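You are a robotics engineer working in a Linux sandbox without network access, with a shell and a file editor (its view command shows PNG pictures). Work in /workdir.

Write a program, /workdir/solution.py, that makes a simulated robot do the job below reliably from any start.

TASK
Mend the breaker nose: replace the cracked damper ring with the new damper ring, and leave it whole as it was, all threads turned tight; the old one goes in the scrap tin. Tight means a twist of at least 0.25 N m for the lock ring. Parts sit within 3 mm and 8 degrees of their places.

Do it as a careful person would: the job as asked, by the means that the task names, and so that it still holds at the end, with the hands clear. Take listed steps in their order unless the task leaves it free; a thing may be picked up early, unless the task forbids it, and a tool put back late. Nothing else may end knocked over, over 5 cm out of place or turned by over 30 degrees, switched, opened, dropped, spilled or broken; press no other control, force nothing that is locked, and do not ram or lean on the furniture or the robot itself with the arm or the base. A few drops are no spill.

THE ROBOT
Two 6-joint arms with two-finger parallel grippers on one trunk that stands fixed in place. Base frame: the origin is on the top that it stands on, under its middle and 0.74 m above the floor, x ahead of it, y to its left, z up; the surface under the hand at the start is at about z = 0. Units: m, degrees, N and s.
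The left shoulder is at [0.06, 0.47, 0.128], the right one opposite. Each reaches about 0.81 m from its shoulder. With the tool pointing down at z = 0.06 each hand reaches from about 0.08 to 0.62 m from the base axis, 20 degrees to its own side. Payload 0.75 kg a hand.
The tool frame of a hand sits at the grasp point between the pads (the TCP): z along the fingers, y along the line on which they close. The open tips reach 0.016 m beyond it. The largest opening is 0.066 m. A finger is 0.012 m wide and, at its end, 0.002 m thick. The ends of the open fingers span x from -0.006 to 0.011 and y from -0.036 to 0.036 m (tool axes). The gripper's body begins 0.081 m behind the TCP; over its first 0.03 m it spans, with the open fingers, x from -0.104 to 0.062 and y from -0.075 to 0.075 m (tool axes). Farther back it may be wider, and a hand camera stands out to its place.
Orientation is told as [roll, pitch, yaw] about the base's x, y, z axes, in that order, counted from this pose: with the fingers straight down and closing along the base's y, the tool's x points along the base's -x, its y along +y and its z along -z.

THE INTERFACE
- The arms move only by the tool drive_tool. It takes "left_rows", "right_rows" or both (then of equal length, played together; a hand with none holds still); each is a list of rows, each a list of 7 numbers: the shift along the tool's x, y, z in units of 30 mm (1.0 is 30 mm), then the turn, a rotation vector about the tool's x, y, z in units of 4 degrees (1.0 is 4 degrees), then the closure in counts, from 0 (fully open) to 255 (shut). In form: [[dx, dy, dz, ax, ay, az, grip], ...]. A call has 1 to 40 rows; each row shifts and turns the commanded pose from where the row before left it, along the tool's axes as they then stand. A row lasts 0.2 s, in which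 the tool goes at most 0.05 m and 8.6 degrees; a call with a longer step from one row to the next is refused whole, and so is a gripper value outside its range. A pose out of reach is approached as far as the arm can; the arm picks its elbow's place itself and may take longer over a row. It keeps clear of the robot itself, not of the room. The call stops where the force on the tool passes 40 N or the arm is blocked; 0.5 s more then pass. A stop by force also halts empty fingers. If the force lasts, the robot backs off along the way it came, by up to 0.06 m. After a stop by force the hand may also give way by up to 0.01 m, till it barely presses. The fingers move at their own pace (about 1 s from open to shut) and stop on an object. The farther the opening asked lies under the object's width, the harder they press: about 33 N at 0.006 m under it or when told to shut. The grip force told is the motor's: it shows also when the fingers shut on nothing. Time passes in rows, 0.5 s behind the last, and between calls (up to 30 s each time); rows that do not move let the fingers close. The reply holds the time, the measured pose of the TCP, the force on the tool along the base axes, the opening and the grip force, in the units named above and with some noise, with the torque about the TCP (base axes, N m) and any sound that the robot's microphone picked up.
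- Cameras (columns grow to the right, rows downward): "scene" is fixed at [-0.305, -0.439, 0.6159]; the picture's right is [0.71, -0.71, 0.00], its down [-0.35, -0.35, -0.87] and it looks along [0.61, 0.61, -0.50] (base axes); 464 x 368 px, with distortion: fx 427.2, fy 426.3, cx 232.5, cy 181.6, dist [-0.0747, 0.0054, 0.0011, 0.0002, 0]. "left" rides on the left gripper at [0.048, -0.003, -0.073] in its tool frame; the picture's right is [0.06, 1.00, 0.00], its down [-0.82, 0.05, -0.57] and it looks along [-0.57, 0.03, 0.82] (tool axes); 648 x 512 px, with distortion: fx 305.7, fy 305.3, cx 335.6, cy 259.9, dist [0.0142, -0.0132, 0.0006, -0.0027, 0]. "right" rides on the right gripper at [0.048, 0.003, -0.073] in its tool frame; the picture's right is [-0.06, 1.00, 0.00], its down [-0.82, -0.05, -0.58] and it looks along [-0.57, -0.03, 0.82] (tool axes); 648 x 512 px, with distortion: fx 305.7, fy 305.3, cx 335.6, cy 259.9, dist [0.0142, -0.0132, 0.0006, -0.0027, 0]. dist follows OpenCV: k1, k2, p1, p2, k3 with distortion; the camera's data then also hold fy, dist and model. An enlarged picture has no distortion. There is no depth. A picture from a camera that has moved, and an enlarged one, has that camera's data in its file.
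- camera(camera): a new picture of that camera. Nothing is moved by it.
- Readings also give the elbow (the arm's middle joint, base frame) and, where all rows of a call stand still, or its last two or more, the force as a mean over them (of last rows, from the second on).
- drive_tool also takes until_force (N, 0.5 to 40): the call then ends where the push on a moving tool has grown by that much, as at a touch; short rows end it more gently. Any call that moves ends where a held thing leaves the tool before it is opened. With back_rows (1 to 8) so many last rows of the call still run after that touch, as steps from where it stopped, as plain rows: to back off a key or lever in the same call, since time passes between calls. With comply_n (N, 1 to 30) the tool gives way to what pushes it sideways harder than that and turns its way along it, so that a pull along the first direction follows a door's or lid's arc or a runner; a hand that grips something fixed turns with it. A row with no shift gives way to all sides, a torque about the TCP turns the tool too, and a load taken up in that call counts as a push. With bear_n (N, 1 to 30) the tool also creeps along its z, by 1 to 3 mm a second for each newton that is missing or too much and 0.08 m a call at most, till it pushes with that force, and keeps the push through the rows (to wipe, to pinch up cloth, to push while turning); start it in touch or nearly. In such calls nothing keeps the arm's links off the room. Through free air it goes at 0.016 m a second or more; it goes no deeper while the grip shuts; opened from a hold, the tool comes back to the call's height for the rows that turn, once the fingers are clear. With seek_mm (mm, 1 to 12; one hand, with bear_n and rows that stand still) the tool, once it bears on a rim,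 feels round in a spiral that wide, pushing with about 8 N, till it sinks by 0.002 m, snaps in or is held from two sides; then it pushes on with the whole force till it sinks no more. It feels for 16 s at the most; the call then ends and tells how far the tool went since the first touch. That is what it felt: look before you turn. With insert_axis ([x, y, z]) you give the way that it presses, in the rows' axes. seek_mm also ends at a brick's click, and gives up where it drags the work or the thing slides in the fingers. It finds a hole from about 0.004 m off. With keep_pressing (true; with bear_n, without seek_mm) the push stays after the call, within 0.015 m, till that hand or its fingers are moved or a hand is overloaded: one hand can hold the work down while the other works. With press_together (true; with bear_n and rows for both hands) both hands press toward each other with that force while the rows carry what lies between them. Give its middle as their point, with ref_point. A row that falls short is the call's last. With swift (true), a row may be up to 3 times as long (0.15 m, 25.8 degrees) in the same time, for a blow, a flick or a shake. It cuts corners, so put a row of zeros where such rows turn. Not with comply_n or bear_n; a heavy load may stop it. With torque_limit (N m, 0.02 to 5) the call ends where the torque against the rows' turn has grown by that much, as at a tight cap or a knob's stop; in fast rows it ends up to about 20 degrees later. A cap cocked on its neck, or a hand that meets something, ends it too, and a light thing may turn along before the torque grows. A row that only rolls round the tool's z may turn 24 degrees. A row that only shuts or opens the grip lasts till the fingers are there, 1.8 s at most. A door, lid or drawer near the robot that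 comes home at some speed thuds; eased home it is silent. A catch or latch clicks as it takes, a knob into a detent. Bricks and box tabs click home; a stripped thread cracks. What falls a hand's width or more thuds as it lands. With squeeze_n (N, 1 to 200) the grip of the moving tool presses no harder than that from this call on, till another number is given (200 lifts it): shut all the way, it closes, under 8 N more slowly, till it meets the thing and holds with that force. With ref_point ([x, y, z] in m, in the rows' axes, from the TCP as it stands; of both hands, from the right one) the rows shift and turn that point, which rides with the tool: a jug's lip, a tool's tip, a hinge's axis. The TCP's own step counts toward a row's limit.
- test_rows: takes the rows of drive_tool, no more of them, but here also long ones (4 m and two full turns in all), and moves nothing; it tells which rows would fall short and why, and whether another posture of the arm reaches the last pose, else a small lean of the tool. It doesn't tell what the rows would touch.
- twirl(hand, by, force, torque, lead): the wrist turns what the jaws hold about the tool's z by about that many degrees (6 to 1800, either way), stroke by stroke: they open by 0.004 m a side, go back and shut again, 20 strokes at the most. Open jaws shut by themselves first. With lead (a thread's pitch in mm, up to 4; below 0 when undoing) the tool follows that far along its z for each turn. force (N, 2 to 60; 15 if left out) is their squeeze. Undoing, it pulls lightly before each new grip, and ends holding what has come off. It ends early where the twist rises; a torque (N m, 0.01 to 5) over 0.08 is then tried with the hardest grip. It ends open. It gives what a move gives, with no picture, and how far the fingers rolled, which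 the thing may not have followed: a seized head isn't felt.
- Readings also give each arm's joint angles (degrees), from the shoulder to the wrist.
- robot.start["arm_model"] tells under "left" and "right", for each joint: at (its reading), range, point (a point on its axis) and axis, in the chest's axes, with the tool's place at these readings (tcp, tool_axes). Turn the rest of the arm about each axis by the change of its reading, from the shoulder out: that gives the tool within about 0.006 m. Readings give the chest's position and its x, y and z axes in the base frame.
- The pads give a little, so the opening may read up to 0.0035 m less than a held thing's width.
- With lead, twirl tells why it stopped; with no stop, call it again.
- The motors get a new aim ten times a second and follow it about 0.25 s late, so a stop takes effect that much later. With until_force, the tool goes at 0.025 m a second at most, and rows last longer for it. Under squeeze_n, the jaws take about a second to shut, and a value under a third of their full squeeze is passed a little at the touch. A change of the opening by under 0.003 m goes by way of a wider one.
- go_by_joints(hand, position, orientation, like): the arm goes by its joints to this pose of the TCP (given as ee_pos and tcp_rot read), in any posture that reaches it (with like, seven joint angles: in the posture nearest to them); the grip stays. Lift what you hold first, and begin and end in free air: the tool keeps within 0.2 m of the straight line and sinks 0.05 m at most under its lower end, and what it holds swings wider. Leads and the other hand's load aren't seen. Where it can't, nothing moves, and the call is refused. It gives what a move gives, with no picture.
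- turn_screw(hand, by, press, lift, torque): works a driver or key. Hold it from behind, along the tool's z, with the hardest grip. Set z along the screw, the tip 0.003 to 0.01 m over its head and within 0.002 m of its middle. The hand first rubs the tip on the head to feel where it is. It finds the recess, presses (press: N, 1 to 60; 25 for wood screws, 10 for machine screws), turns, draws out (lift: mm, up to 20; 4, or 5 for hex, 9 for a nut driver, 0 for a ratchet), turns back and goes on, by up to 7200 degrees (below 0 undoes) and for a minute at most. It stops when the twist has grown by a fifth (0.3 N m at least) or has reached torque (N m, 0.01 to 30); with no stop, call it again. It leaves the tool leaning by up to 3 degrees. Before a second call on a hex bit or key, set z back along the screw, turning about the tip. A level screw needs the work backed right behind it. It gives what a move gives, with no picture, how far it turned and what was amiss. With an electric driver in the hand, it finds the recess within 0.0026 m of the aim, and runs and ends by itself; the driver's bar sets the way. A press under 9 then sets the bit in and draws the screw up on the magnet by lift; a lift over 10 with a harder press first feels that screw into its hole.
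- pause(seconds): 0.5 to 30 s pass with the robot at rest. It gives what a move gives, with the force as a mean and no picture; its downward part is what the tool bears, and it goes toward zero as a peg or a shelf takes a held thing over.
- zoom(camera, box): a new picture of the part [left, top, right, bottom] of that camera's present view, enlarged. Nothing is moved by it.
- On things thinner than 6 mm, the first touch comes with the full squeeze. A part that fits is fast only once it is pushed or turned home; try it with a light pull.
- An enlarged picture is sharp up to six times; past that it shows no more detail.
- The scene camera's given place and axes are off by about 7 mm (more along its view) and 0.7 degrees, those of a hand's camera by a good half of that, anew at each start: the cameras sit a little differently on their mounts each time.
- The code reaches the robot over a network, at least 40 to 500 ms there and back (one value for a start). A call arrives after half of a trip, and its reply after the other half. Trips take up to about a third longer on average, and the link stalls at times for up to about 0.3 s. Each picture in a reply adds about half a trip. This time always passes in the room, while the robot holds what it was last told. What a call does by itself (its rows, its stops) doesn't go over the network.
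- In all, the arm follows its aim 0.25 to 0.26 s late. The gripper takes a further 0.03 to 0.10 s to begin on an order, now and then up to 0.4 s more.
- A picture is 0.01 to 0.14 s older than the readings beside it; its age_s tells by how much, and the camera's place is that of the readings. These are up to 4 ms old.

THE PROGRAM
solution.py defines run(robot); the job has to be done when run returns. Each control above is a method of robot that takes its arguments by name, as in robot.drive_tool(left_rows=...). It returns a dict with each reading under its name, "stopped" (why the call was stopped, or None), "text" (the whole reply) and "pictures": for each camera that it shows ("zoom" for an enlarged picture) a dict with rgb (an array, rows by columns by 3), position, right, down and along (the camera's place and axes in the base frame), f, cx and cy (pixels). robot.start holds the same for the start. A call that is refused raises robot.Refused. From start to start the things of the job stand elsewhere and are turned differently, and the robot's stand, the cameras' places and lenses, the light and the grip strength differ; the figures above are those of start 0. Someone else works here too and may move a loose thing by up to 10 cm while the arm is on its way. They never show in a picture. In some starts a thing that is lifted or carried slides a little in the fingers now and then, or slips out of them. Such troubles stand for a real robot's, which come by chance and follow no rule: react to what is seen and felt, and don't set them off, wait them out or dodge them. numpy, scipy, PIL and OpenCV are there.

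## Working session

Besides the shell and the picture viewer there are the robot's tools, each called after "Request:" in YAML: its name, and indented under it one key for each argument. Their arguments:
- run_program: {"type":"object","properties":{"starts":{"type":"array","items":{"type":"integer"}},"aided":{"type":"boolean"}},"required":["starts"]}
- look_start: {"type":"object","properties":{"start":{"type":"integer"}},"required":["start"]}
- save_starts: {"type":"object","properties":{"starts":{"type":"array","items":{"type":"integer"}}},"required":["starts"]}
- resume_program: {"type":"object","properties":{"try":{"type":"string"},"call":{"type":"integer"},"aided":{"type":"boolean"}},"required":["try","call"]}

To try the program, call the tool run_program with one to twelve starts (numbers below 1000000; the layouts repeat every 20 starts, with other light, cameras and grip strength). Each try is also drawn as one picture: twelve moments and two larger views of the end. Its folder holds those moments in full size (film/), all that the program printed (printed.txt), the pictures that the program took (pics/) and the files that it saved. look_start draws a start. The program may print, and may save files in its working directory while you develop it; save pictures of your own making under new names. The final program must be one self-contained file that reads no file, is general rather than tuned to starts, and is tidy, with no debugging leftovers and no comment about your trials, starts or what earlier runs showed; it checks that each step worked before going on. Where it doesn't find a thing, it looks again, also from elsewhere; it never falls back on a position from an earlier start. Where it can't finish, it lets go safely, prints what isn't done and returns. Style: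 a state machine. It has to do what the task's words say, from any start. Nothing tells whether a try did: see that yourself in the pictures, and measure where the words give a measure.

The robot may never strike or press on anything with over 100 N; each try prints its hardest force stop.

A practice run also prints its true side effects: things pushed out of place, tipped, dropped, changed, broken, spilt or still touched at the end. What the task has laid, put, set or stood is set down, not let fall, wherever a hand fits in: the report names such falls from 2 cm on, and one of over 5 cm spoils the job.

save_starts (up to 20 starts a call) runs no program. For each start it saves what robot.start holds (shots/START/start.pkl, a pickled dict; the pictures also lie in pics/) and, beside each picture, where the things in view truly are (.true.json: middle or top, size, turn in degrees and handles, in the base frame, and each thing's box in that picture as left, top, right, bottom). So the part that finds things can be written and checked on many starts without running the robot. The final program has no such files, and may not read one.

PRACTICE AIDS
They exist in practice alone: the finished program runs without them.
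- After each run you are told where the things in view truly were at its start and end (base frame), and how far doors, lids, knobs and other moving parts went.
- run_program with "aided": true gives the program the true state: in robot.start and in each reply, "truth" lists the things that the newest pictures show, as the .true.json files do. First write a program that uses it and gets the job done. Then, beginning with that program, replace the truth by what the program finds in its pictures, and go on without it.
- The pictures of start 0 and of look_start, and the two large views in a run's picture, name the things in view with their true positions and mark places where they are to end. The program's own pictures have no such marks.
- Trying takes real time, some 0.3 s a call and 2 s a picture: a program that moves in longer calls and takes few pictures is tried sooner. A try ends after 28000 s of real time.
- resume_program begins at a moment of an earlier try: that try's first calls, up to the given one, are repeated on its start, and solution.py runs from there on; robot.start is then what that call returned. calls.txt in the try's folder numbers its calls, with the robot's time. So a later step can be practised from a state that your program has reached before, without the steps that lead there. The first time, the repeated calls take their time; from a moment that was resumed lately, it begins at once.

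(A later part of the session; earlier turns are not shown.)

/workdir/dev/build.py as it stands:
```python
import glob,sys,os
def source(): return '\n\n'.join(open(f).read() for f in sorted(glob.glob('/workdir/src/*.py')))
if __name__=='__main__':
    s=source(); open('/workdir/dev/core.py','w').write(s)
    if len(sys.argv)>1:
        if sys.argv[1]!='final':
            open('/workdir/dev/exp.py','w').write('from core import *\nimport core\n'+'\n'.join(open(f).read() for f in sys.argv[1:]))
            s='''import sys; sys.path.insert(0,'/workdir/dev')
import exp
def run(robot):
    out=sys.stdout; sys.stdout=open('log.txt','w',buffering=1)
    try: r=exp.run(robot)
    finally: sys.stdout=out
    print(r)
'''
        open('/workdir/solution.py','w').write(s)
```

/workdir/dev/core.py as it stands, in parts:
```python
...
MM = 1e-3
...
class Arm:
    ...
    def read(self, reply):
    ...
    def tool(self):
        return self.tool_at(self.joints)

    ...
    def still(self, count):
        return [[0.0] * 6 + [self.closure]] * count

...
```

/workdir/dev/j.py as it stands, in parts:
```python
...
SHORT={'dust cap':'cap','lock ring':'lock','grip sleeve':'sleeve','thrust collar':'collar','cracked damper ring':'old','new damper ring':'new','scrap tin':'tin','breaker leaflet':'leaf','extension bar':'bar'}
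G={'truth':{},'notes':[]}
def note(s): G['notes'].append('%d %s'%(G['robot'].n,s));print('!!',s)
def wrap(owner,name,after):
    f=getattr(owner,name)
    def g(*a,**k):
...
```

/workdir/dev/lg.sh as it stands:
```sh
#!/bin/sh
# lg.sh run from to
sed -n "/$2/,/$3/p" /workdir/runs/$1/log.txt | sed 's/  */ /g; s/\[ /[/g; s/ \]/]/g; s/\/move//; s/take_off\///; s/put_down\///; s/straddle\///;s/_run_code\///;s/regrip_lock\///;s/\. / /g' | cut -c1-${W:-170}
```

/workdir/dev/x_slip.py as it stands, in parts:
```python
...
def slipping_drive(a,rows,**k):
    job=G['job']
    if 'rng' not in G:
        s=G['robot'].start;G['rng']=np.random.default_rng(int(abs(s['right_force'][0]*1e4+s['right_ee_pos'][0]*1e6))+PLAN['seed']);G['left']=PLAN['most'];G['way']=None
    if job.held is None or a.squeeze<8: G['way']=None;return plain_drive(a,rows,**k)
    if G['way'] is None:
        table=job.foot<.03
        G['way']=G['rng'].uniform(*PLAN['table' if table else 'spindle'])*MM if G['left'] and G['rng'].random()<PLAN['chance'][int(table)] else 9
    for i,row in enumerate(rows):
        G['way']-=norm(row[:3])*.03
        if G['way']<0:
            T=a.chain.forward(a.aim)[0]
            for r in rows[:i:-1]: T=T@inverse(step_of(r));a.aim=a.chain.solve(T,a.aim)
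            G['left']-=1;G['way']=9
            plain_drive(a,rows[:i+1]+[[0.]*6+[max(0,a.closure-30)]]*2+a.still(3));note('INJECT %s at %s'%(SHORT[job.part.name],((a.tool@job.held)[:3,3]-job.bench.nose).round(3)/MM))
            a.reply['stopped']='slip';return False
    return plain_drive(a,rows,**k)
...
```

```bash
cd /workdir && dev/lg.sh 022_start142 '^12[5] ' '^13[3] '; echo; dev/lg.sh 022_start142 '^27[7] ' '^29[0] '; echo; dev/lg.sh 022_start150 '^12[2] ' '^13[0] '; grep -l UNHOOK runs/022*/log.txt; echo;  dev/lg.sh 022_start147 'SLIDE_ON new' '^21[0] '
```

```text
125 l pinch/grip/slipping_drive 2 [0.5 -2.4 83.5] [0.1 -0.3] j6 -6 w 40.9 g 33 [-2 6 0.] -0.04 
126 l glide/slipping_drive 7 [0.3 -2.1 94.2] [-0.1 0.3] j6 -6 w 40.9 g 32 [3 -8 -1.] 0.02 
 T collar [0 0 90.] tilt 1 yaw -90.0
127 l glide/slipping_drive 13 [0.2 -3.3 138.6] [-0.1 0.6] j6 -6 w 40.9 g 33 [5 -12 3.] 0.01 foot [-0.3 -0.8 135.2] 
 T collar [0 -1 135.] tilt 1 yaw -90.0
128 l glide/slipping_drive 11 [-0.4 -2.9 171.3] [-0.3 0.8] j6 -6 w 40.9 g 33 [2 -2 -2.] -0.01 foot [-0.9 -0.4 167.9] 
 T collar [0 -1 167.] tilt 1 yaw -90.0
== 128 PUT_DOWN collar t 251 real 246
129 l travel/slipping_drive 17 [-155.6 122.7 174.6] [0.2 0.7] j6 53 w 24.9 g 0 [0 -14 4.] 0.07 foot [-157.5 124.4 171.1] ['heard: thud', 'stopped in row 15 (left hand): t
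 T collar [-155 105 0.] tilt 0 yaw -64.0
!! heard: thud
PUT_DOWN: the left arm was stopped: stopped in row 15 (left hand): the held thing left the tool; the commanded pose is now the measured one
!! collar e held thing left the tool; the commanded pose is now the measured one
== 129 RECOVER collar t 254 real 250
130 l let_go/grip/slipping_drive 2 [-155.2 123.5 174.6] [0.3 0.6] j6 53 w 56.8 g 0 [-0 -14 3.] 0.05 foot [-157.1 125.1 171.1] 
131 l glide/slipping_drive 4 [-154.6 124.9 176.5] [0.1 0.1] j6 53 w 56.8 g 0 [-0 -15 5.] 0.0 
132 l travel/slipping_drive 16 [0.9 2.7 180.9] [-0.8 -0.8] j6 -57 w 56.8 g 0 [-2 3 -2.] 0.0 
133 look

277 l travel/slipping_drive 16 [-85.3 84.1 181.] [0.4 -1.2] j6 -146 w 52.7 g 0 [-1 6 -4.] -0.07 
278 look
 find lock [-84.5 81.3 -0.7]
279 l pick_up/slipping_drive 7 [-83.6 82.9 47.2] [0.2 -0.] j6 -145 w 52.7 g 0 [2 -0 -5.] 0.05 
280 look
 find lock [-85.1 82.5 -0.5]
281 l glide/slipping_drive 9 [-84.9 83.9 4.9] [0.4 0.1] j6 -145 w 52.7 g 0 [1 -4 -5.] 0.06 
282 l settle/slipping_drive 4 [-85.2 82.3 4.1] [0.3 -0.4] j6 -145 w 52.7 g 0 [2 -4 -4.] 0.0 
283 l settle/slipping_drive 4 [-85.4 83.2 4.3] [0.3 -0.1] j6 -145 w 52.7 g 0 [0 -1 -3.] 0.05 
284 l pinch/grip/slipping_drive 2 [-85.2 83.2 4.5] [0.2 -0.3] j6 -145 w 36.5 g 33 [1 -4 -0.] 0.07 
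 T lock [-93 72 0.] tilt 0 yaw -123.0
285 l glide/slipping_drive 8 [-85.1 81.6 55.7] [0.4 -1.] j6 -145 w 36.6 g 33 [2 -1 2.] 0.05 foot [-85 81 50.7] 
 T lock [-93 71 51.] tilt 1 yaw -123.0
== 285 SLIDE_ON lock t 537 real 483
286 l travel/slipping_drive 20 [-84 83.5 189.5] [0.6 -2.4] j6 -22 w 24.9 g 0 [2 -7 5.] 0.0 foot [-83.5 83.7 184.5] ['heard: thud', 'stopped in row 14 (left hand): the hel
 T lock [55 173 -4.] tilt 66 yaw -48.0
 T cap [54 101 0.] tilt 0 yaw 34.0
!! heard: thud
SLIDE_ON: the left arm was stopped: stopped in row 14 (left hand): the held thing left the tool; the commanded pose is now the measured one
!! lock e held thing left the tool; the commanded pose is now the measured one
== 286 RECOVER lock t 540 real 485
287 l let_go/grip/slipping_drive 2 [-84.6 83.6 189.3] [0.6 -2.2] j6 -23 w 52.5 g 0 [0 3 -2.] 0.0 foot [-84.1 83.8 184.3] 
 T lock [230 414 -6.] tilt 90 yaw 44.0
288 l glide/slipping_drive 4 [-86.5 85.2 189.3] [0.7 -1.7] j6 -23 w 52.5 g 0 [-2 10 -6.] -0.03 
 T lock [368 548 -7.] tilt 90 yaw -129.0
289 l travel/slipping_drive 7 [-1.3 -1.2 168.1] [0 1.3] j6 -56 w 52.5 g 0 [2 -4 -1.] -0.01 
290 look

122 r pinch/grip/slipping_drive 2 [1.4 1.5 83.4] [0 -0.1] j6 0 w 40.7 g 33 [10 18 6.] 0.01 
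123 r glide/slipping_drive 7 [1.3 0.9 95.9] [-0 -0.4] j6 0 w 40.7 g 33 [6 8 2.] -0.02 
 T collar [0 0 92.] tilt 0 yaw -90.0
124 r glide/slipping_drive 13 [1.8 2 139.3] [-0.2 -0.6] j6 0 w 40.7 g 33 [8 15 4.] 0.01 foot [0.5 0.5 135.9] 
 T collar [1 1 136.] tilt 0 yaw -90.0
125 r glide/slipping_drive 11 [1.5 2.7 173.5] [1.3 2.1] j6 0 w 40.7 g 33 [2 6 -0.] 0.0 foot [0.2 1.3 170.] 
 T collar [1 1 169.] tilt 3 yaw -90.0
== 125 PUT_DOWN collar t 260 real 244
126 r travel/slipping_drive 9 [-167 -60.7 179.7] [0.1 0.3] j6 -1 w 24.6 g 0 [-0 2 3.] -0.01 foot [-167.8 -62.5 176.3] ['heard: thud', 'stopped in row 9 (right hand): the 
 T collar [-125 -54 0.] tilt 180 yaw -145.0
 T cap [-85 -64 0.] tilt 0 yaw 68.0
!! heard: thud
PUT_DOWN: the right arm was stopped: stopped in row 9 (right hand): the held thing left the tool; the commanded pose is now the measured one
!! collar e held thing left the tool; the commanded pose is now the measured one
== 126 RECOVER collar t 263 real 247
127 r let_go/grip/slipping_drive 2 [-166.8 -60.5 179.7] [0.2 0.4] j6 -1 w 56.9 g 0 [-1 -3 -2.] 0.0 foot [-167.6 -62.3 176.2] 
128 r glide/slipping_drive 4 [-166.7 -59.7 179.7] [0.2 0.6] j6 -1 w 56.9 g 0 [2 10 4.] -0.04 
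129 r travel/slipping_drive 12 [-0.4 2.5 166.1] [-0.5 -0.5] j6 -49 w 56.9 g 0 [15 27 10.] 0.03 
130 look

== 153 SLIDE_ON new t 290 real 287
154 l travel/slipping_drive 15 [-0.5 0.5 180.9] [-0.1 0.4] j6 0 w 42.4 g 33 [-0 -2 0.] 0.0 foot [-1.6 2.4 175.4] 
 T new [0 4 176.] tilt 1 yaw -17.0
155 look
 part new 0.89 104 tool [3.7 -0.1 21.] [0.2 -0.] world [0.3 3.3 175.3] True
 jig 0.99 170 [2 -1.8 -0.7]
156 l settle/slipping_drive 5 [0.3 -3.1 167.1] [0 -0.2] j6 0 w 42.4 g 34 [3 -10 5.] -0.01 foot [-0.6 0.4 162.1] 
 T new [1 0 162.] tilt 0 yaw -17.0
157 l settle/slipping_drive 4 [0.4 -3.2 165.6] [0.1 -0.3] j6 -0 w 42.4 g 33 [-2 2 -2.] 0.03 foot [-0.5 0.3 160.6] 
 T new [1 0 160.] tilt 0 yaw -17.0
158 l settle/slipping_drive 4 [1.3 -3 166.8] [0.3 -0.3] j6 -0 w 42.4 g 33 [-2 10 -6.] 0.02 foot [0.3 0.5 161.8] 
159 l glide/slipping_drive 6 [-0 -3.1 153.6] [-0.2 0.3] j6 0 w 42.4 g 33 [-3 10 -6.] 0.07 foot [-1 0.4 148.7] 
 T new [1 0 148.] tilt 1 yaw -17.0
160 l glide/slipping_drive 6 [0.8 -3.7 144.] [-0.1 0.2] j6 0 w 42.4 g 34 [-2 10 -5.] 0.01 foot [-0.2 -0.2 139.] 
 T new [2 -1 139.] tilt 0 yaw -17.0
161 l glide/slipping_drive 6 [0.3 -4.2 138.3] [-0 -0.3] j6 0 w 42.4 g 33 [4 -11 7.] -0.07 foot [-0.6 -0.7 133.3] 
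 T new [1 -1 133.] tilt 0 yaw -17.0
162 l glide/slipping_drive 6 [-0.6 -3.8 131.9] [-0.1 -0.1] j6 -0 w 42.7 g 33 [1 -8 6.] -0.03 foot [-1.5 -0.3 126.9] 
 T new [0 -1 124.] tilt 6 yaw -16.0
163 l glide/slipping_drive 20 [-0.9 -3.1 81.7] [0 -0.8] j6 -0 w 42.4 g 32 [0 -2 16.] 0.0 foot [-1.9 0.4 76.7] 
 T new [0 0 74.] tilt 5 yaw -16.0
164 l glide/slipping_drive 7 [-0.7 -3.1 78.2] [0.1 -0.7] j6 -0 w 42.4 g 32 [-6 13 5.] 0.0 foot [-1.7 0.4 73.1] 
 T new [0 0 70.] tilt 5 yaw -16.0
165 l glide/slipping_drive 6 [-0.7 -3.2 77.3] [-0.1 -0.6] j6 -0 w 42.7 g 33 [-4 14 4.] 0.04 foot [-1.6 0.3 72.3] 
166 l glide/slipping_drive 6 [-0.7 -3.4 76.3] [0 -0.5] j6 0 w 42.7 g 33 [-2 9 7.] -0.02 foot [-1.7 0 71.3] 
167 l glide/slipping_drive 17 [-0.5 -3.2 133.5] [-0.3 1.3] j6 0 w 42.5 g 33 [0 2 -7.] 0.04 foot [-1.5 0.4 128.6] 
 T new [1 0 126.] tilt 5 yaw -16.0
168 l glide/slipping_drive 13 [0.2 -4.3 178.9] [-0.1 0.2] j6 0 w 42.5 g 33 [2 -10 5.] -0.02 foot [-0.7 -0.7 173.9] 
 T new [1 -2 172.] tilt 4 yaw -16.0
169 look
 part new 0.86 101 tool [4 0.1 21.] [-3 -0.1] world [1 -1.4 173.7] True
 jig 0.96 156 [1.8 -1 -0.]
170 l settle/slipping_drive 4 [0.1 -5 162.4] [-0.1 0.3] j6 -0 w 42.5 g 32 [3 -17 6.] 0.01 foot [-0.8 -1.1 157.4] 
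 T new [1 -2 155.] tilt 4 yaw -17.0
171 l settle/slipping_drive 4 [0.9 -3.4 166.8] [-0.2 0.6] j6 -0 w 42.5 g 33 [2 -3 2.] -0.06 foot [-0.1 0.6 161.8] 
 T new [2 0 159.] tilt 4 yaw -16.0
172 l glide/slipping_drive 6 [0.7 -4.1 150.3] [-0 0.4] j6 -0 w 42.5 g 33 [3 -11 3.] 0.01 foot [-0.2 -0.2 145.4] 
 T new [2 -1 143.] tilt 4 yaw -16.0
173 l glide/slipping_drive 6 [0.7 -4.5 138.5] [-0.1 0.3] j6 -0 w 42.5 g 33 [2 -10 2.] -0.02 foot [-0.3 -0.6 133.5] 
 T new [2 -2 131.] tilt 4 yaw -16.0
174 l glide/slipping_drive 6 [0.2 -4.4 137.8] [0.1 -0.9] j6 -0 w 42.5 g 33 [-2 5 3.] 0.0 foot [-0.7 -0.5 132.8] 
175 l glide/slipping_drive 6 [-0.7 -4.2 136.6] [0 -0.7] j6 -0 w 42.5 g 33 [-1 -0 6.] 0.03 foot [-1.6 -0.4 131.5] 
 T new [0 -1 129.] tilt 4 yaw -17.0
176 l glide/slipping_drive 5 [1 -3.7 141.7] [-0 0.5] j6 -0 w 42.5 g 33 [0 -4 -0.] 0.01 foot [0.1 0.3 136.7] 
 T new [2 -1 134.] tilt 5 yaw -16.0
177 l glide/slipping_drive 11 [1.2 -3.3 181.3] [-0 0.3] j6 -0 w 42.5 g 33 [-4 16 -8.] 0.0 foot [0.3 0.7 176.3] 
 T new [2 -1 173.] tilt 5 yaw -16.0
178 look
 part new 0.88 104 tool [4.2 -0.1 21.] [-4.1 -0.] world [1.5 -0.3 176.5] True
 jig 0.98 162 [1.6 -0.8 0.5]
179 l settle/slipping_drive 4 [1.5 -5.5 162.1] [0 0.3] j6 -0 w 42.5 g 33 [4 -17 6.] 0.02 foot [0.4 -1.4 157.1] 
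 T new [2 -3 154.] tilt 5 yaw -16.0
180 l settle/slipping_drive 4 [1.2 -3.7 168.2] [-0.4 0.5] j6 -1 w 42.5 g 33 [-5 15 -8.] 0.02 foot [0.1 0.4 163.3] 
 T new [2 -1 161.] tilt 5 yaw -17.0
181 l settle/slipping_drive 4 [2.4 -4.2 164.6] [-0.1 0.4] j6 -0 w 42.5 g 34 [-2 6 -5.] -0.02 foot [1.3 -0.1 159.6] 
 T new [3 -2 157.] tilt 5 yaw -16.0
182 l glide/slipping_drive 6 [2.1 -4.8 155.9] [-0.1 -0.] j6 -0 w 42.5 g 33 [4 -13 5.] 0.03 foot [1 -0.8 150.9] 
 T new [3 -2 148.] tilt 5 yaw -16.0
183 l glide/slipping_drive 6 [1.7 -3.6 147.8] [-0 0.1] j6 -0 w 42.5 g 33 [-3 11 -6.] 0.04 foot [0.6 0.5 142.9] 
 T new [3 -1 140.] tilt 5 yaw -16.0
184 l glide/slipping_drive 6 [1.3 -3.7 140.6] [-0.1 0.2] j6 -0 w 42.5 g 33 [-4 14 -6.] 0.06 foot [0.2 0.4 135.7] 
 T new [2 -1 133.] tilt 5 yaw -16.0
185 l glide/slipping_drive 6 [1 -4.4 137.7] [-0.1 -0.4] j6 -1 w 42.5 g 33 [-4 11 -2.] 0.0 foot [-0.1 -0.4 132.7] 
 T new [2 -2 131.] tilt 4 yaw -17.0
186 l glide/slipping_drive 6 [0.1 -4.3 136.9] [-0 -0.6] j6 -0 w 42.5 g 33 [-0 -2 8.] -0.06 foot [-1 -0.3 131.9] 
187 l glide/slipping_drive 6 [-0.7 -3.8 129.5] [-0.4 -0.1] j6 -0 w 42.5 g 33 [-4 10 -4.] 0.04 foot [-1.8 0.2 124.6] 
 T new [0 -1 119.] tilt 11 yaw -16.0
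188 l glide/slipping_drive 19 [-0.7 -5.4 91.7] [0.3 -2.] j6 -0 w 42.5 g 33 [-2 -0 22.] -0.06 foot [-1.8 -1.6 86.6] 
 T new [0 0 89.] tilt 5 yaw -16.0
189 l glide/slipping_drive 10 [-0.7 -5.2 86.] [-0 -1.4] j6 -0 w 42.5 g 33 [-8 22 9.] -0.02 foot [-1.8 -1.3 81.] 
 T new [0 0 83.] tilt 5 yaw -16.0
190 l glide/slipping_drive 8 [-0.5 -5.1 84.3] [-0 -1.4] j6 -0 w 42.5 g 33 [-2 4 15.] -0.04 foot [-1.6 -1.2 79.3] 
 T new [0 0 81.] tilt 5 yaw -16.0
191 l glide/slipping_drive 8 [-0.6 -5.3 82.9] [-0 -1.3] j6 -0 w 42.5 g 33 [-3 9 10.] -0.06 foot [-1.7 -1.4 77.9] 
192 l glide/slipping_drive 8 [-0.5 -5.4 81.7] [-0 -1.3] j6 -0 w 42.5 g 34 [-3 4 11.] -0.07 foot [-1.5 -1.4 76.6] 
 T new [0 0 79.] tilt 5 yaw -16.0
193 l glide/slipping_drive 16 [-0.6 -4.3 125.3] [-0.8 1.9] j6 -0 w 42.5 g 33 [0 -8 -10.] 0.01 foot [-1.7 -0.1 120.5] 
 T new [0 0 122.] tilt 5 yaw -16.0
194 l glide/slipping_drive 14 [1.4 -3.6 175.9] [-0.1 0.5] j6 -1 w 42.5 g 33 [-3 8 -8.] 0.06 foot [0.3 0.5 171.] 
 T new [2 1 173.] tilt 4 yaw -16.0
195 look
 part new 0.88 100 tool [6.1 0 16.7] [-2.8 -0.1] world [1.8 1.4 174.6] True
 jig 0.98 157 [1.5 -0.5 -0.6]
196 l settle/slipping_drive 5 [0.6 -5.7 163.8] [-0.3 0.3] j6 -0 w 42.5 g 33 [2 -5 4.] 0.0 foot [-0.9 0.2 163.1] 
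 T new [1 -1 161.] tilt 4 yaw -16.0
197 l glide/slipping_drive 7 [1.4 -6.7 149.] [0 0.] j6 -0 w 42.5 g 33 [6 -15 4.] -0.05 foot [-0.1 -0.8 148.3] 
 T new [2 -2 146.] tilt 3 yaw -16.0
198 l glide/slipping_drive 6 [1.4 -6.7 137.6] [0 0.] j6 -0 w 42.5 g 33 [1 -4 -1.] 0.0 foot [-0.1 -0.8 136.9] 
 T new [2 -2 135.] tilt 3 yaw -16.0
199 l glide/slipping_drive 6 [0.7 -6.4 134.] [0.1 -0.6] j6 -0 w 42.5 g 33 [-1 3 0.] 0.03 foot [-0.8 -0.5 133.2] 
 T new [2 -1 132.] tilt 3 yaw -16.0
200 l glide/slipping_drive 6 [-0.3 -6.4 132.3] [0 -0.7] j6 -0 w 42.5 g 33 [1 -6 9.] -0.03 foot [-1.7 -0.5 131.5] 
 T new [0 -1 129.] tilt 4 yaw -16.0
201 l glide/slipping_drive 6 [-0.6 -5.5 125.5] [0 0.1] j6 0 w 42.5 g 33 [-5 15 -6.] 0.04 foot [-2.1 0.3 124.7] 
 T new [0 -1 122.] tilt 6 yaw -16.0
202 l glide/slipping_drive 19 [-1 -4.9 73.6] [-0.1 -0.4] j6 -0 w 42.5 g 34 [-1 5 9.] -0.05 foot [-2.4 1 72.9] 
 T new [0 0 70.] tilt 5 yaw -16.0
203 l glide/slipping_drive 6 [-0.5 -5.1 71.1] [0 -0.3] j6 0 w 42.5 g 33 [-4 10 6.] 0.03 foot [-2 0.8 70.4] 
 T new [0 0 68.] tilt 5 yaw -16.0
204 l glide/slipping_drive 6 [-0.5 -5.3 70.2] [-0 -0.2] j6 -0 w 42.5 g 33 [-2 4 6.] 0.02 foot [-1.9 0.6 69.4] 
205 l glide/slipping_drive 5 [-0.7 -5 69.6] [-0 -0.2] j6 -0 w 42.5 g 33 [-4 11 4.] 0.02 foot [-2.1 0.8 68.8] 
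 T new [0 0 66.] tilt 5 yaw -16.0
206 l let_go/grip/slipping_drive 2 [1.6 -6.1 69.5] [0.2 -0.4] j6 -0 w 58.6 g 0 [-2 9 0.] -0.05 foot [0.1 -0.3 68.8] 
SLIDE_ON: the new damper ring stops short of its seat and is gripped anew
!! new DE_ON: the new damper ring stops short of its seat and is gripped anew
== 206 RECOVER new t 397 real 376
207 l let_go/grip/slipping_drive 2 [1.6 -6.3 69.5] [0.3 -0.5] j6 -0 w 58.6 g 0 [-2 9 1.] 0.0 
208 l glide/slipping_drive 14 [2.5 -6.1 170.2] [0.3 -0.] j6 -0 w 58.6 g 0 [-0 1 -4.] -0.05 
209 l travel/slipping_drive 10 [2 175.4 304.3] [0.4 -1.] j6 -0 w 58.6 g 0 [1 -0 3.] -0.02 
210 l travel/slipping_drive 11 [178.6 340.8 316.8] [-0.8 -0.8] j6 -1 w 58.6 g 0 [-5 2 -9.] 0.05 
== 224 SLIDE_ON new t 434 real 405
225 look
 part new 0.82 95 tool [0.7 -0.1 17.6] [4.4 -0.2] world [-1.2 1.3 171.7] True
 jig 0.98 169 [0.8 0.6 0.1]
226 r settle/slipping_drive 4 [-0.7 0.6 159.8] [0.1 -0.2] j6 0 w 42.5 g 33 [0 -3 -4.] 0.04 foot [-0.7 -0.2 158.2] 
 T new [0 -1 157.] tilt 4 yaw -16.0
227 r settle/slipping_drive 4 [-0.7 0.3 163.9] [-0.2 -0.2] j6 0 w 42.5 g 33 [-0 -2 -1.] -0.03 foot [-0.7 -0.4 162.3] 
 T new [0 -1 161.] tilt 5 yaw -16.0
228 r settle/slipping_drive 4 [0.1 0.4 162.1] [0.2 -0.2] j6 0 w 42.5 g 33 [1 -1 -2.] 0.04 foot [0.1 -0.4 160.5] 
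 T new [1 -1 159.] tilt 4 yaw -16.0
229 r glide/slipping_drive 6 [-0.4 1.2 151.6] [0 0.] j6 0 w 42.5 g 33 [-1 -4 -4.] 0.04 foot [-0.5 0.5 149.9] 
 T new [0 0 148.] tilt 5 yaw -16.0
230 r glide/slipping_drive 6 [0 1.1 143.7] [0.1 0.2] j6 0 w 42.5 g 33 [2 6 3.] -0.03 foot [-0 0.3 142.] 
 T new [1 0 140.] tilt 5 yaw -16.0
231 r glide/slipping_drive 6 [0.1 1.1 133.3] [0.1 -0.1] j6 0 w 42.5 g 33 [0 0 0.] -0.01 foot [0.1 0.3 131.6] 
 T new [1 -1 130.] tilt 5 yaw -16.0
232 r glide/slipping_drive 6 [-0.8 1.5 125.2] [-0 0.2] j6 0 w 42.5 g 33 [2 12 6.] -0.06 foot [-0.9 0.7 123.6] 
 T new [0 0 122.] tilt 5 yaw -16.0
233 r glide/slipping_drive 19 [-1.2 2.1 66.5] [0.1 0.1] j6 1 w 42.6 g 33 [2 16 9.] -0.11 foot [-1.2 1.4 64.8] 
 T new [0 0 66.] tilt 1 yaw -18.0
234 r let_go/grip/slipping_drive 2 [-0.8 1.8 64.8] [0.1 0.1] j6 1 w 58.2 g 0 [2 12 4.] -0.05 foot [-0.9 1.1 63.2] 
235 r glide/slipping_drive 15 [-0.3 1 173.2] [0.1 -0.2] j6 0 w 58.2 g 0 [-1 -5 -4.] -0.01 
== 235 INSPECT new t 455 real 425
236 look
 jig 0.95 221 [0.1 -0 0.]
 spindle new 67.3 tilt 0
== 236 CHOOSE new t 455 real 426
== 236 PICK_UP collar t 455 real 426
237 r travel/slipping_drive 13 [95.3 -173.9 180.8] [0.1 1.2] j6 81 w 56.4 g 0 [-2 -4 -0.] 0.05 
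238 look
 find collar [96.7 -176.3 -0.8]
239 r pick_up/slipping_drive 7 [98.1 -175.1 47.7] [-0.6 0.2] j6 80 w 56.4 g 0 [2 3 -3.] 0.04 
240 look
 find collar [96.6 -175.7 -0.8]
241 r glide/slipping_drive 9 [97.9 -175.2 3.] [-0.6 0.2] j6 79 w 56.4 g 0 [2 4 -4.] 0.07 
242 r settle/slipping_drive 4 [98 -174.2 3.] [-0.5 0.4] j6 79 w 56.4 g 0 [0 1 -2.] 0.06 
243 r settle/slipping_drive 4 [97.9 -175.7 2.9] [-0.4 -0.1] j6 80 w 56.4 g 0 [-1 -1 -2.] 0.01 
244 r pinch/grip/slipping_drive 2 [97.9 -175.5 3.1] [-0.4 -0.1] j6 80 w 41.0 g 34 [-0 -0 -0.] 0.02 
245 r glide/slipping_drive 10 [99.1 -174.5 51.2] [0.3 0.6] j6 80 w 41.0 g 32 [2 0 -9.] -0.01 foot [97.8 -174.7 47.3] 
< truncated lines 217-363 >
...-2.] 0.01 foot [0.1 -1.1 167.9] 
 T collar [1 -1 168.] tilt 1 yaw -91.0
316 look
 part collar 0.85 97 tool [0.6 -0 19.3] [-0.5 -0.] world [1.2 -0.5 167.7] True
 jig 0.98 174 [0.9 0.3 0.]
317 r settle/slipping_drive 4 [-1.2 0.6 162.4] [-0 -0.3] j6 0 w 41.1 g 33 [-2 -4 -3.] 0.03 foot [-1.3 -0 159.] 
 T collar [0 0 159.] tilt 0 yaw -90.0
318 r settle/slipping_drive 4 [-0.6 0.6 165.] [0 -0.3] j6 0 w 41.1 g 33 [0 3 2.] -0.03 foot [-0.7 -0.1 161.7] 
 T collar [0 0 162.] tilt 0 yaw -90.0
319 r settle/slipping_drive 4 [-0.2 0.8 164.8] [0 -0.2] j6 0 w 41.1 g 33 [1 7 3.] -0.09 foot [-0.3 0.2 161.5] 
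320 r glide/slipping_drive 6 [-0.3 0.7 151.5] [0.1 -0.3] j6 0 w 41.1 g 32 [-1 -7 -5.] 0.03 foot [-0.4 0.1 148.2] 
 T collar [1 0 148.] tilt 0 yaw -91.0
321 r glide/slipping_drive 6 [-0.3 0.5 143.9] [0 -0.2] j6 0 w 41.1 g 33 [2 6 3.] -0.03 foot [-0.4 -0.1 140.6] 
 T collar [1 0 141.] tilt 0 yaw -91.0
322 r glide/slipping_drive 6 [-0.6 0.2 135.3] [0.1 -0.1] j6 0 w 41.1 g 33 [-4 -18 -8.] 0.01 foot [-0.8 -0.4 132.] 
 T collar [0 -1 132.] tilt 0 yaw -90.0
323 r glide/slipping_drive 6 [-1 0.7 119.6] [-0.2 -0.9] j6 0 w 41.1 g 33 [2 12 1.] 0.0 foot [-1.2 0.1 116.3] 
 T collar [0 0 116.] tilt 1 yaw -91.0
324 r glide/slipping_drive 14 [-1.2 0.6 82.9] [-0 -0.1] j6 0 w 41.1 g 33 [-2 -8 1.] -0.01 foot [-1.4 -0.1 79.6] 
 T collar [0 0 80.] tilt 0 yaw -91.0
325 r let_go/grip/slipping_drive 2 [-0.1 2.1 82.2] [0.2 0.3] j6 1 w 56.3 g 0 [1 10 5.] -0.11 foot [-0.2 1.5 78.9] 
326 r glide/slipping_drive 13 [-0.1 0.2 172.2] [0.1 -0.5] j6 0 w 56.3 g 0 [-1 -4 -2.] 0.0 
== 326 INSPECT collar t 600 real 544
327 look
 jig 0.95 223 [-0.1 0.2 0.]
 spindle collar 81.7 tilt 0
== 327 CHOOSE collar t 600 real 545
== 327 PICK_UP sleeve t 600 real 545
328 r travel/slipping_drive 18 [-114.8 -116.8 171.2] [0.4 -0.7] j6 130 w 65.9 g 0 [-1 4 -3.] -0.04 
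329 look
 find sleeve [-113.6 -116.1 -0.4]
330 r pick_up/slipping_drive 7 [-111.4 -119 55.1] [0.1 -0.8] j6 130 w 65.9 g 0 [-1 3 -5.] 0.04 
331 look
 find sleeve [-114 -116 0.1]
332 r glide/slipping_drive 8 [-111.6 -118.8 12.4] [0.4 -0.8] j6 130 w 65.9 g 0 [-0 11 -3.] -0.09 
333 r settle/slipping_drive 4 [-111.3 -119.5 12.7] [0.4 -1.] j6 130 w 65.9 g 0 [-0 -6 -4.] -0.01 
334 r settle/slipping_drive 4 [-111.8 -115.8 14.7] [0.3 -0.4] j6 130 w 65.9 g 0 [0 7 0.] -0.05 
335 r settle/slipping_drive 4 [-112 -117.7 13.5] [0.2 -0.7] j6 130 w 65.9 g 0 [-1 -2 -2.] -0.01 
336 r pinch/grip/slipping_drive 2 [-111.9 -117.9 13.7] [0.2 -0.8] j6 130 w 50.8 g 33 [1 -4 -0.] 0.0 
 T sleeve [-112 -116 0.] tilt 0 yaw 153.0
337 r glide/slipping_drive 8 [-111.5 -116.4 61.9] [0.3 0.4] j6 130 w 50.8 g 33 [0 4 2.] -0.04 foot [-113.7 -114.1 48.3] 
 T sleeve [-112 -115 47.] tilt 1 yaw 153.0
== 337 SLIDE_ON sleeve t 618 real 558
338 r travel/slipping_drive 24 [-0.9 0.6 181.9] [-0.4 -0.8] j6 -0 w 50.8 g 33 [-3 -14 -10.] 0.06 foot [-1.9 -2.5 168.4] 
 T sleeve [0 -2 168.] tilt 2 yaw -90.0
339 look
 part sleeve 0.89 100 tool [2.7 -0.1 29.3] [-0.7 -0.1] world [-0.5 -1.9 168.2] True
 jig 0.98 159 [0.9 1.3 -0.2]
340 r settle/slipping_drive 5 [-0.2 2.1 175.9] [0.1 -0.6] j6 0 w 50.8 g 33 [-4 -18 -7.] -0.01 foot [-0.8 -0.7 162.7] 
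 T sleeve [0 0 162.] tilt 2 yaw -90.0
341 r settle/slipping_drive 4 [0.5 2.1 174.2] [-0.1 -0.5] j6 0 w 50.8 g 33 [-2 -11 -5.] -0.02 foot [-0.1 -0.6 160.9] 
 T sleeve [1 -1 160.] tilt 2 yaw -91.0
342 r glide/slipping_drive 6 [0.5 3.5 161.3] [-0.1 -0.2] j6 0 w 50.8 g 33 [2 1 -1.] 0.04 foot [-0.1 0.8 148.1] 
 T sleeve [1 1 148.] tilt 1 yaw -91.0
343 r glide/slipping_drive 6 [0.2 3 150.9] [-0.1 -0.4] j6 -0 w 50.8 g 33 [0 -4 -2.] 0.05 foot [-0.4 0.3 137.6] 
 T sleeve [1 0 137.] tilt 1 yaw -90.0
344 r glide/slipping_drive 6 [0.2 2.9 139.9] [-0 -0.2] j6 -0 w 50.8 g 34 [-1 -3 -2.] 0.03 foot [-0.4 0.2 126.7] 
 T sleeve [1 0 126.] tilt 1 yaw -90.0
345 r glide/slipping_drive 14 [-0.5 3.2 101.7] [-0 -0.] j6 0 w 50.8 g 33 [-2 0 5.] -0.05 foot [-1.1 0.5 88.5] 
 T sleeve [0 0 89.] tilt 0 yaw -91.0
346 r let_go/grip/slipping_drive 2 [-0.4 3.2 101.6] [-0 0.] j6 0 w 65.9 g 0 [-1 1 2.] -0.02 foot [-1 0.5 88.4] 
347 r glide/slipping_drive 11 [-0.4 0.9 173.2] [-0.1 -0.3] j6 0 w 65.9 g 0 [-1 -6 -4.] 0.02 
== 347 INSPECT sleeve t 640 real 575
348 look
 jig 0.98 197 [0 -0 -0.1]
 spindle sleeve 87.8 tilt 1
== 348 CHOOSE sleeve t 640 real 576
== 348 PICK_UP lock t 640 real 577
349 r travel/slipping_drive 11 [-27.9 -118.8 179.3] [0.2 0.8] j6 81 w 51.9 g 0 [-2 -8 -4.] 0.0 
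350 look
 find lock [-26.6 -118.5 -0.7]
351 r pick_up/slipping_drive 7 [-24.2 -119.3 45.2] [-0.1 -0.8] j6 80 w 51.9 g 0 [1 1 -5.] 0.03 
352 look
 find lock [-26.3 -118.4 -0.7]
353 r glide/slipping_drive 8 [-25.2 -120.4 0.9] [-0.2 -0.8] j6 80 w 51.9 g 0 [0 4 -4.] 0.02 
354 r settle/slipping_drive 4 [-24.9 -117.4 6.1] [-0.1 0.3] j6 80 w 51.9 g 0 [-0 4 3.] 0.03 
355 r settle/slipping_drive 4 [-24.1 -117.9 4.4] [0.2 0.5] j6 80 w 51.9 g 0 [1 1 -1.] 0.06 
356 r pinch/grip/slipping_drive 2 [-24.3 -117.8 4.4] [0.2 0.5] j6 80 w 37.2 g 33 [-0 -1 2.] 0.05 
357 r glide/slipping_drive 8 [-24.6 -117.3 32.5] [0.2 0.7] j6 80 w 37.2 g 33 [0 0 -10.] 0.05 foot [-26.6 -117.9 27.5] 
 T lock [-26 -118 28.] tilt 0 yaw -53.0
!! INJECT lock at [-27 -118 27.]
PICK_UP: the right arm was stopped: slip
!! lock PICK_UP: the right arm was stopped: slip
== 357 RECOVER lock t 655 real 586
== 357 PUT_DOWN lock t 655 real 586
358 r travel/slipping_drive 22 [-72.3 -98.8 175.4] [0 -0.7] j6 -130 w 37.2 g 33 [-0 2 -3.] -0.01 foot [-71.1 -97.1 170.3] 
 T lock [-70 -97 170.] tilt 0 yaw 165.0
359 look
 part lock 0.98 117 tool [2.2 -0.2 21.] [0.1 0.1] world [-70.2 -95.9 170.1] True
360 r set_down/slipping_drive 8 [-73.3 -101.4 44.8] [0.1 -0.6] j6 -129 w 37.2 g 33 [-0 -0 -6.] -0.03 foot [-71.5 -100.2 39.8] 
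 T lock [-70 -100 40.] tilt 0 yaw 164.0
361 look
 part lock 0.86 102 tool [2.3 -0.2 21.] [0.4 0.1] world [-71.1 -98.5 39.6] True
362 r glide/slipping_drive 8 [-72.1 -102.6 6.3] [0.1 -0.9] j6 -129 w 37.2 g 33 [1 2 -4.] -0.01 foot [-70.3 -101.3 1.3] 
 T lock [-68 -102 1.] tilt 1 yaw 164.0
363 r glide/slipping_drive 5 [-71.4 -100.4 3.2] [0.3 0.1] j6 -129 w 37.2 g 33 [0 1 9.] -0.05 foot [-69.6 -99 -1.8] 
 T lock [-68 -99 0.] tilt 0 yaw 164.0
364 r let_go/grip/slipping_drive 2 [-71.4 -98.9 3.4] [0.3 0.5] j6 -129 w 52.2 g 0 [0 2 3.] -0.01 foot [-69.6 -97.5 -1.6] 
365 r glide/slipping_drive 8 [-72.1 -100 52.5] [0.2 0.4] j6 -129 w 52.2 g 0 [-2 -7 0.] 0.01 
366 look
 find lock [-69.1 -97.4 -0.7]
== 366 CHOOSE lock t 670 real 601
== 366 PICK_UP lock t 670 real 601
367 r travel/slipping_drive 15 [-69.5 -96.6 169.5] [0 -0.6] j6 -150 w 52.2 g 0 [0 2 -3.] 0.01 
368 look
 find lock [-68 -96.9 -0.4]
369 r pick_up/slipping_drive 7 [-68.5 -99.5 44.] [0.1 -0.7] j6 -150 w 52.2 g 0 [-1 -1 -5.] 0.01 
370 look
 find lock [-68.9 -98 -0.7]
371 r glide/slipping_drive 8 [-69.3 -101 1.] [0.1 -0.7] j6 -150 w 52.0 g 0 [1 8 -0.] -0.03 
372 r settle/slipping_drive 4 [-69.4 -99.4 3.1] [0.1 0.1] j6 -150 w 51.8 g 0 [-0 -2 1.] 0.01 
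373 r pinch/grip/slipping_drive 2 [-69.3 -99.3 3.2] [0.1 0.1] j6 -150 w 36.9 g 33 [-1 -1 1.] -0.01 
374 r glide/slipping_drive 8 [-69.6 -99.1 49.3] [-0 0.2] j6 -150 w 36.9 g 33 [0 -0 0.] 0.02 foot [-69.2 -97.8 45.3] 
 T lock [-68 -99 46.] tilt 0 yaw 164.0
== 374 SLIDE_ON lock t 685 real 611
375 r travel/slipping_drive 22 [-0.1 -0.7 172.8] [-0.2 -0.9] j6 0 w 36.9 g 33 [2 8 1.] -0.03 foot [0 -2 168.9] 
 T lock [1 -1 170.] tilt 1 yaw 7.0
376 look
 part lock 0.88 106 tool [0 -0.1 19.2] [-0 0.1] world [1.3 -0.4 169.5] True
 jig 0.98 172 [0.8 0.5 0.1]
377 r settle/slipping_drive 4 [-1.2 1.3 159.1] [-0.2 -0.3] j6 0 w 36.9 g 33 [2 8 3.] 0.02 foot [-1.1 1.2 155.8] 
 T lock [0 1 156.] tilt 1 yaw 8.0
378 r settle/slipping_drive 4 [0 -0.2 164.4] [0.1 -0.7] j6 0 w 36.9 g 33 [-1 -2 -0.] -0.03 foot [0.1 -0.3 161.1] 
 T lock [1 0 161.] tilt 1 yaw 7.0
379 r glide/slipping_drive 6 [-1.6 -0.6 151.8] [-0.2 -0.1] j6 0 w 36.9 g 32 [0 2 1.] -0.02 foot [-1.5 -0.7 148.6] 
 T lock [0 -1 149.] tilt 0 yaw 8.0
380 r glide/slipping_drive 6 [-1.4 -1.6 139.8] [-0.2 -0.4] j6 0 w 36.9 g 33 [-3 -11 -6.] -0.01 foot [-1.3 -1.6 136.5] 
 T lock [0 -2 137.] tilt 1 yaw 8.0
381 r glide/slipping_drive 6 [-1.3 0.1 128.3] [-0.3 -0.4] j6 -0 w 36.9 g 33 [2 12 6.] -0.05 foot [-1.2 -0 125.1] 
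 T lock [0 0 125.] tilt 0 yaw 8.0
382 r let_go/grip/slipping_drive 2 [-1.2 -0 128.2] [-0.3 -0.4] j6 -0 w 52.9 g 0 [1 8 2.] -0.04 foot [-1.1 -0.1 125.] 
383 r glide/slipping_drive 8 [-0.3 -0.1 171.6] [-0.1 -0.4] j6 0 w 52.9 g 0 [-2 -7 -5.] 0.07 
== 383 INSPECT lock t 702 real 625
384 r travel/slipping_drive 7 [-0 -0.2 176.5] [0.2 0.3] j6 -50 w 52.9 g 0 [3 9 6.] -0.04 
385 look
 jig 0.98 163 [0.1 0.5 -0.4]
 spindle lock 124.9 tilt 0
== 385 CHOOSE lock t 704 real 627
== 385 SCREW lock t 704 real 627
386 r travel/slipping_drive 9 [-1.7 -0 171.8] [-0.2 -0.4] j6 -150 w 52.9 g 0 [-2 -3 -3.] -0.03 
387 look
 jig 0.93 144 [-0.8 0.3 -1.]
388 r glide/slipping_drive 9 [-0.9 -0.3 129.4] [-0.1 -0.2] j6 -149 w 52.9 g 0 [-1 -2 -2.] -0.03 
389 r pinch/grip/slipping_drive 2 [0.1 -1 129.2] [-0 -0.3] j6 -150 w 36.8 g 33 [-2 -8 -1.] 0.01 
390 r glide/slipping_drive 5 [0.1 -0.9 129.1] [0.2 0.3] j6 -150 w 36.8 g 33 [1 6 12.] -0.06 
391 r screw/roll/slipping_drive 21 [-0.4 -0.3 127.8] [0.2 0.3] j6 150 w 36.8 g 32 [1 8 12.] 0.01 
== 391 SCREW lock t 720 real 640
392 r let_go/grip/slipping_drive 2 [-0.1 1.2 127.6] [0.3 0.7] j6 150 w 52.6 g 0 [1 2 5.] -0.02 
393 r take_hold/slipping_drive 18 [-0.1 -0.4 121.9] [-0.1 -0.9] j6 -150 w 52.6 g 0 [2 7 -0.] -0.02 
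394 look
 jig 0.93 138 [-0.5 0 -0.1]
395 r settle/slipping_drive 4 [-0.9 -0.7 126.7] [-0.2 -0.2] j6 -149 w 52.6 g 0 [0 -0 1.] -0.04 
396 r settle/slipping_drive 4 [1.3 0.7 128.6] [0.2 0.2] j6 -150 w 52.6 g 0 [1 7 3.] 0.04 
397 r settle/slipping_drive 4 [0.5 0.2 128.3] [0.1 0.] j6 -150 w 52.6 g 0 [1 4 1.] -0.02 
398 r pinch/grip/slipping_drive 2 [1.1 -0.1 128.] [0 0.] j6 -150 w 36.9 g 33 [-1 -8 1.] 0.06 
399 r glide/slipping_drive 5 [1.1 -0.1 127.9] [0.2 0.5] j6 -150 w 36.9 g 33 [2 7 12.] -0.03 
400 r screw/roll/slipping_drive 21 [-0.4 0.4 126.6] [0.3 0.5] j6 150 w 36.9 g 32 [-2 -12 -0.] 0.02 
 T lock [0 0 123.] tilt 0 yaw 130.0
== 400 SCREW lock t 738 real 653
401 r let_go/grip/slipping_drive 2 [-0.4 0.4 126.2] [0 0.4] j6 150 w 52.9 g 0 [-4 -13 -3.] 0.1 
402 r take_hold/slipping_drive 18 [0.4 -0.8 121.7] [-0.1 -0.9] j6 -150 w 52.9 g 0 [-1 -2 -4.] 0.05 
403 look
 jig 0.94 138 [-0.4 0 -0.2]
404 r settle/slipping_drive 4 [-0.6 0.8 126.4] [-0.2 0.2] j6 -150 w 52.9 g 0 [3 13 6.] 0.01 
405 r pinch/grip/slipping_drive 2 [1 -0.7 126.6] [0.1 -0.2] j6 -150 w 36.8 g 33 [-1 -5 -1.] 0.0 
406 r glide/slipping_drive 5 [0.9 -0.6 126.5] [0.2 0.1] j6 -150 w 36.8 g 33 [3 9 14.] -0.06 
407 r screw/roll/slipping_drive 21 [-0.2 -0 124.9] [0.3 0.3] j6 150 w 36.8 g 33 [-2 -7 2.] 0.04 
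== 407 SCREW lock t 753 real 667
408 r let_go/grip/slipping_drive 2 [-0.1 1 124.9] [0.2 0.6] j6 150 w 52.7 g 0 [0 1 4.] 0.0 
409 r take_hold/slipping_drive 18 [-0 -0.7 121.8] [-0.2 -0.9] j6 -150 w 52.7 g 0 [1 5 0.] -0.02 
410 look
 jig 0.90 132 [0.2 -0.1 -0.1]
411 r settle/slipping_drive 4 [-0.1 -0.1 123.7] [-0 -0.2] j6 -149 w 52.7 g 0 [2 8 2.] 0.0 
412 r settle/slipping_drive 4 [-0 0 123.9] [-0 -0.2] j6 -150 w 52.7 g 0 [-1 -2 -1.] 0.0 
413 r settle/slipping_drive 4 [-0 -0.2 125.2] [-0 -0.3] j6 -150 w 52.7 g 0 [2 8 5.] -0.03 
414 r pinch/grip/slipping_drive 2 [0.5 -0.9 125.2] [-0.1 -0.4] j6 -150 w 36.9 g 33 [-0 -4 1.] -0.03 
415 r glide/slipping_drive 5 [0.5 -0.9 125.2] [0 0.1] j6 -150 w 36.9 g 33 [-1 -2 6.] -0.12 
416 r screw/roll/slipping_drive 38 [-1.1 -1.4 124.3] [0.1 0.] j6 34 w 36.9 g 33 [-2 -4 0.] -0.18 ['stopped in row 24 (right hand): the torque grew by the amount asked; th
 T lock [0 0 121.] tilt 0 yaw 7.0
417 r screw/roll/slipping_drive 1 [-1.1 -1.4 124.3] [0.1 0.] j6 34 w 36.9 g 33 [1 6 2.] 0.23 
418 r screw/roll/slipping_drive 1 [-1 -1.3 124.2] [0.2 0.] j6 37 w 36.9 g 32 [0 2 0.] 0.29 
419 r screw/roll/slipping_drive 1 [-1 -1.3 124.2] [0.1 0.] j6 39 w 36.9 g 33 [-1 0 -0.] 0.37 
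420 r screw/roll/slipping_drive 1 [-1.1 -1.2 124.2] [0.1 0.] j6 41 w 36.9 g 33 [1 4 3.] 0.35 
421 r screw/roll/slipping_drive 1 [-1.1 -1.3 124.2] [0.2 0.1] j6 43 w 36.9 g 33 [2 7 5.] 0.45 
422 r screw/roll/slipping_drive 1 [-1.2 -1.2 124.2] [0.2 0.1] j6 46 w 36.9 g 33 [2 8 3.] 0.48 
423 r let_go/grip/slipping_drive 2 [-1.2 -1.3 124.1] [0.3 0.1] j6 48 w 52.7 g 0 [2 6 4.] -0.03 
== 423 INSPECT lock t 780 real 698
424 r travel/slipping_drive 13 [0.5 -1.3 175.4] [-0.5 -0.2] j6 -51 w 52.7 g 0 [-1 -7 -7.] 0.05 
425 look
 jig 0.99 160 [1.2 -0.9 0.8]
 spindle lock 121.7 tilt 1
== 425 CHOOSE lock t 783 real 701
== 425 PICK_UP cap t 783 real 701
426 r travel/slipping_drive 16 [50.1 -100.8 182.7] [-0.3 1.5] j6 129 w 47.7 g 0 [2 3 2.] -0.02 
427 look
 find cap [49.8 -102 -0.6]
428 r pick_up/slipping_drive 7 [49.3 -103.3 53.2] [-0.7 0.3] j6 129 w 47.7 g 0 [-3 -6 -6.] -0.02 
429 look
 find cap [49.8 -102 -0.3]
430 r glide/slipping_drive 9 [50.5 -102.1 8.7] [-0.8 0.4] j6 128 w 47.7 g 0 [1 4 -5.] -0.07 
431 r settle/slipping_drive 4 [50.6 -102.4 8.3] [-0.8 0.4] j6 128 w 47.7 g 0 [-0 -2 -5.] -0.01 
432 r pinch/grip/slipping_drive 2 [51.3 -102.2 8.6] [-0.6 0.3] j6 128 w 32.8 g 33 [3 6 1.] -0.06 
433 r glide/slipping_drive 8 [51.4 -101.4 59.8] [-0 1.4] j6 129 w 32.8 g 33 [1 2 2.] -0.04 foot [50 -101 50.8] 
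 T cap [52 -101 51.] tilt 1 yaw 128.0
== 433 SLIDE_ON cap t 798 real 712
434 r travel/slipping_drive 19 [-0.3 -0.6 183.1] [-0.2 -0.1] j6 -1 w 32.8 g 33 [-2 -5 -6.] 0.03 foot [0.7 -1.6 174.2] 
 T cap [1 0 174.] tilt 1 yaw -91.0
435 look
 part cap 0.69 79 tool [0.5 0 24.4] [0.5 0.] world [0.5 -0.7 174.4] True
 jig 0.98 172 [0.4 0 0.3]
436 r settle/slipping_drive 5 [0.2 0.2 171.6] [-0.1 -0.] j6 -1 w 32.8 g 33 [-1 0 -2.] 0.01 foot [0.1 -0.3 163.2] 
 T cap [1 0 163.] tilt 1 yaw -91.0
437 r glide/slipping_drive 7 [-0.5 -0.2 156.4] [-0.3 -0.2] j6 -0 w 32.8 g 33 [1 8 -2.] -0.02 foot [-0.7 -0.6 148.1] 
 T cap [0 0 148.] tilt 1 yaw -92.0
438 r glide/slipping_drive 6 [-0.7 0.1 146.2] [-0.3 0.] j6 -0 w 32.8 g 33 [-0 0 -4.] 0.03 foot [-0.9 -0.4 137.8] 
 T cap [0 0 137.] tilt 1 yaw -92.0
439 r glide/slipping_drive 7 [-1.3 0.5 142.8] [-0.1 0.8] j6 -0 w 32.8 g 33 [2 7 8.] -0.07 foot [-1.5 0.1 134.4] ['heard: snap']
 T cap [0 0 134.] tilt 0 yaw -92.0
440 r let_go/grip/slipping_drive 2 [-0.3 0.6 142.3] [-0.1 0.9] j6 -0 w 47.8 g 0 [2 10 6.] -0.04 foot [-0.5 0.3 133.9] 
441 r glide/slipping_drive 7 [0.3 -0.5 173.4] [-0.1 -0.3] j6 -0 w 47.8 g 0 [2 7 0.] -0.03 
== 441 INSPECT cap t 814 real 725
442 r travel/slipping_drive 7 [0.1 0.1 180.6] [-0 0.8] j6 -51 w 47.8 g 0 [2 11 5.] 0.0 
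443 look
 jig 0.98 160 [0.2 0.6 -0.3]
 spindle cap 133.8 tilt 0
== 443 CHOOSE cap t 816 real 727
== 443 WITHDRAW cap t 816 real 727
444 r withdraw/grip/slipping_drive 2 [-0.1 -0.6 180.5] [-0.1 0.7] j6 -51 w 65.9 g 0 [0 4 1.] 0.06 
445 r travel/slipping_drive 13 [6.1 -165.8 307.7] [0.2 1.4] j6 -1 w 65.9 g 0 [-1 -5 -3.] -0.02 
446 r travel/slipping_drive 11 [186.9 -327 317.2] [-1.3 0.9] j6 -1 w 65.9 g 0 [6 2 1.] -0.05 
```

```bash
cd /workdir && sed -i 's/| cut -c1-${W:-170}/| sed "s,\/slipping_drive,," | cut -c1-${W:-170} | head -${N:-40}/' dev/lg.sh && for r in 142 145; do grep -B2 "INJECT cap" runs/022_start$r/log.txt | grep "T cap\|INJ" | head -2; done
python3 - <<'E'
s=open('/workdir/dev/x_slip.py').read()
s=s.replace("max(0,a.closure-30)]]*2+a.still(3));note('INJECT %s at %s'%(SHORT[job.part.name],((a.tool@job.held)[:3,3]-job.bench.nose).round(3)/MM))",
"max(0,a.closure-30)]]*0+[[0.]*6+[float(np.interp(2*job.part.radius/MM+5,[18.8,35,50,66],[180,120,60,0]))]]*3+a.still(4));k=SHORT[job.part.name];t=G['truth'].get(k,(0,0));note('INJECT %s at %s -> %s %s'%(k,((a.tool@job.held)[:3,3]-job.bench.nose).round(3)/MM,t[0]-G['nose'],t[1]))")
open('/workdir/dev/x_slip.py','w').write(s)
s=open('/workdir/dev/j.py').read()
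s=s.replace("def note(s): G['notes'].append('%d %s'%(G['robot'].n,s));print('!!',s)","""def note(s):
    s=' '.join(s.split());print('!!',s)
    if not s.endswith('stopped: slip') and sum(n.endswith(s) for n in G['notes'])<2: G['notes'].append('%d %s'%(G['robot'].n,s))""")
open('/workdir/dev/j.py','w').write(s)
E
echo "dict(seed=2,most=4,table=(150,300),spindle=(70,200),chance=(.5,.5))" > dev/slip.txt; python3 dev/build.py dev/j.py dev/x_slip.py
```

```text
   T cap [ 25.  46. 168.] tilt 1 yaw 36.0
!! INJECT cap at [ 29.  44. 168.]
   T cap [-51.  19. 170.] tilt 1 yaw 134.0
!! INJECT cap at [-50.  16. 170.]
```

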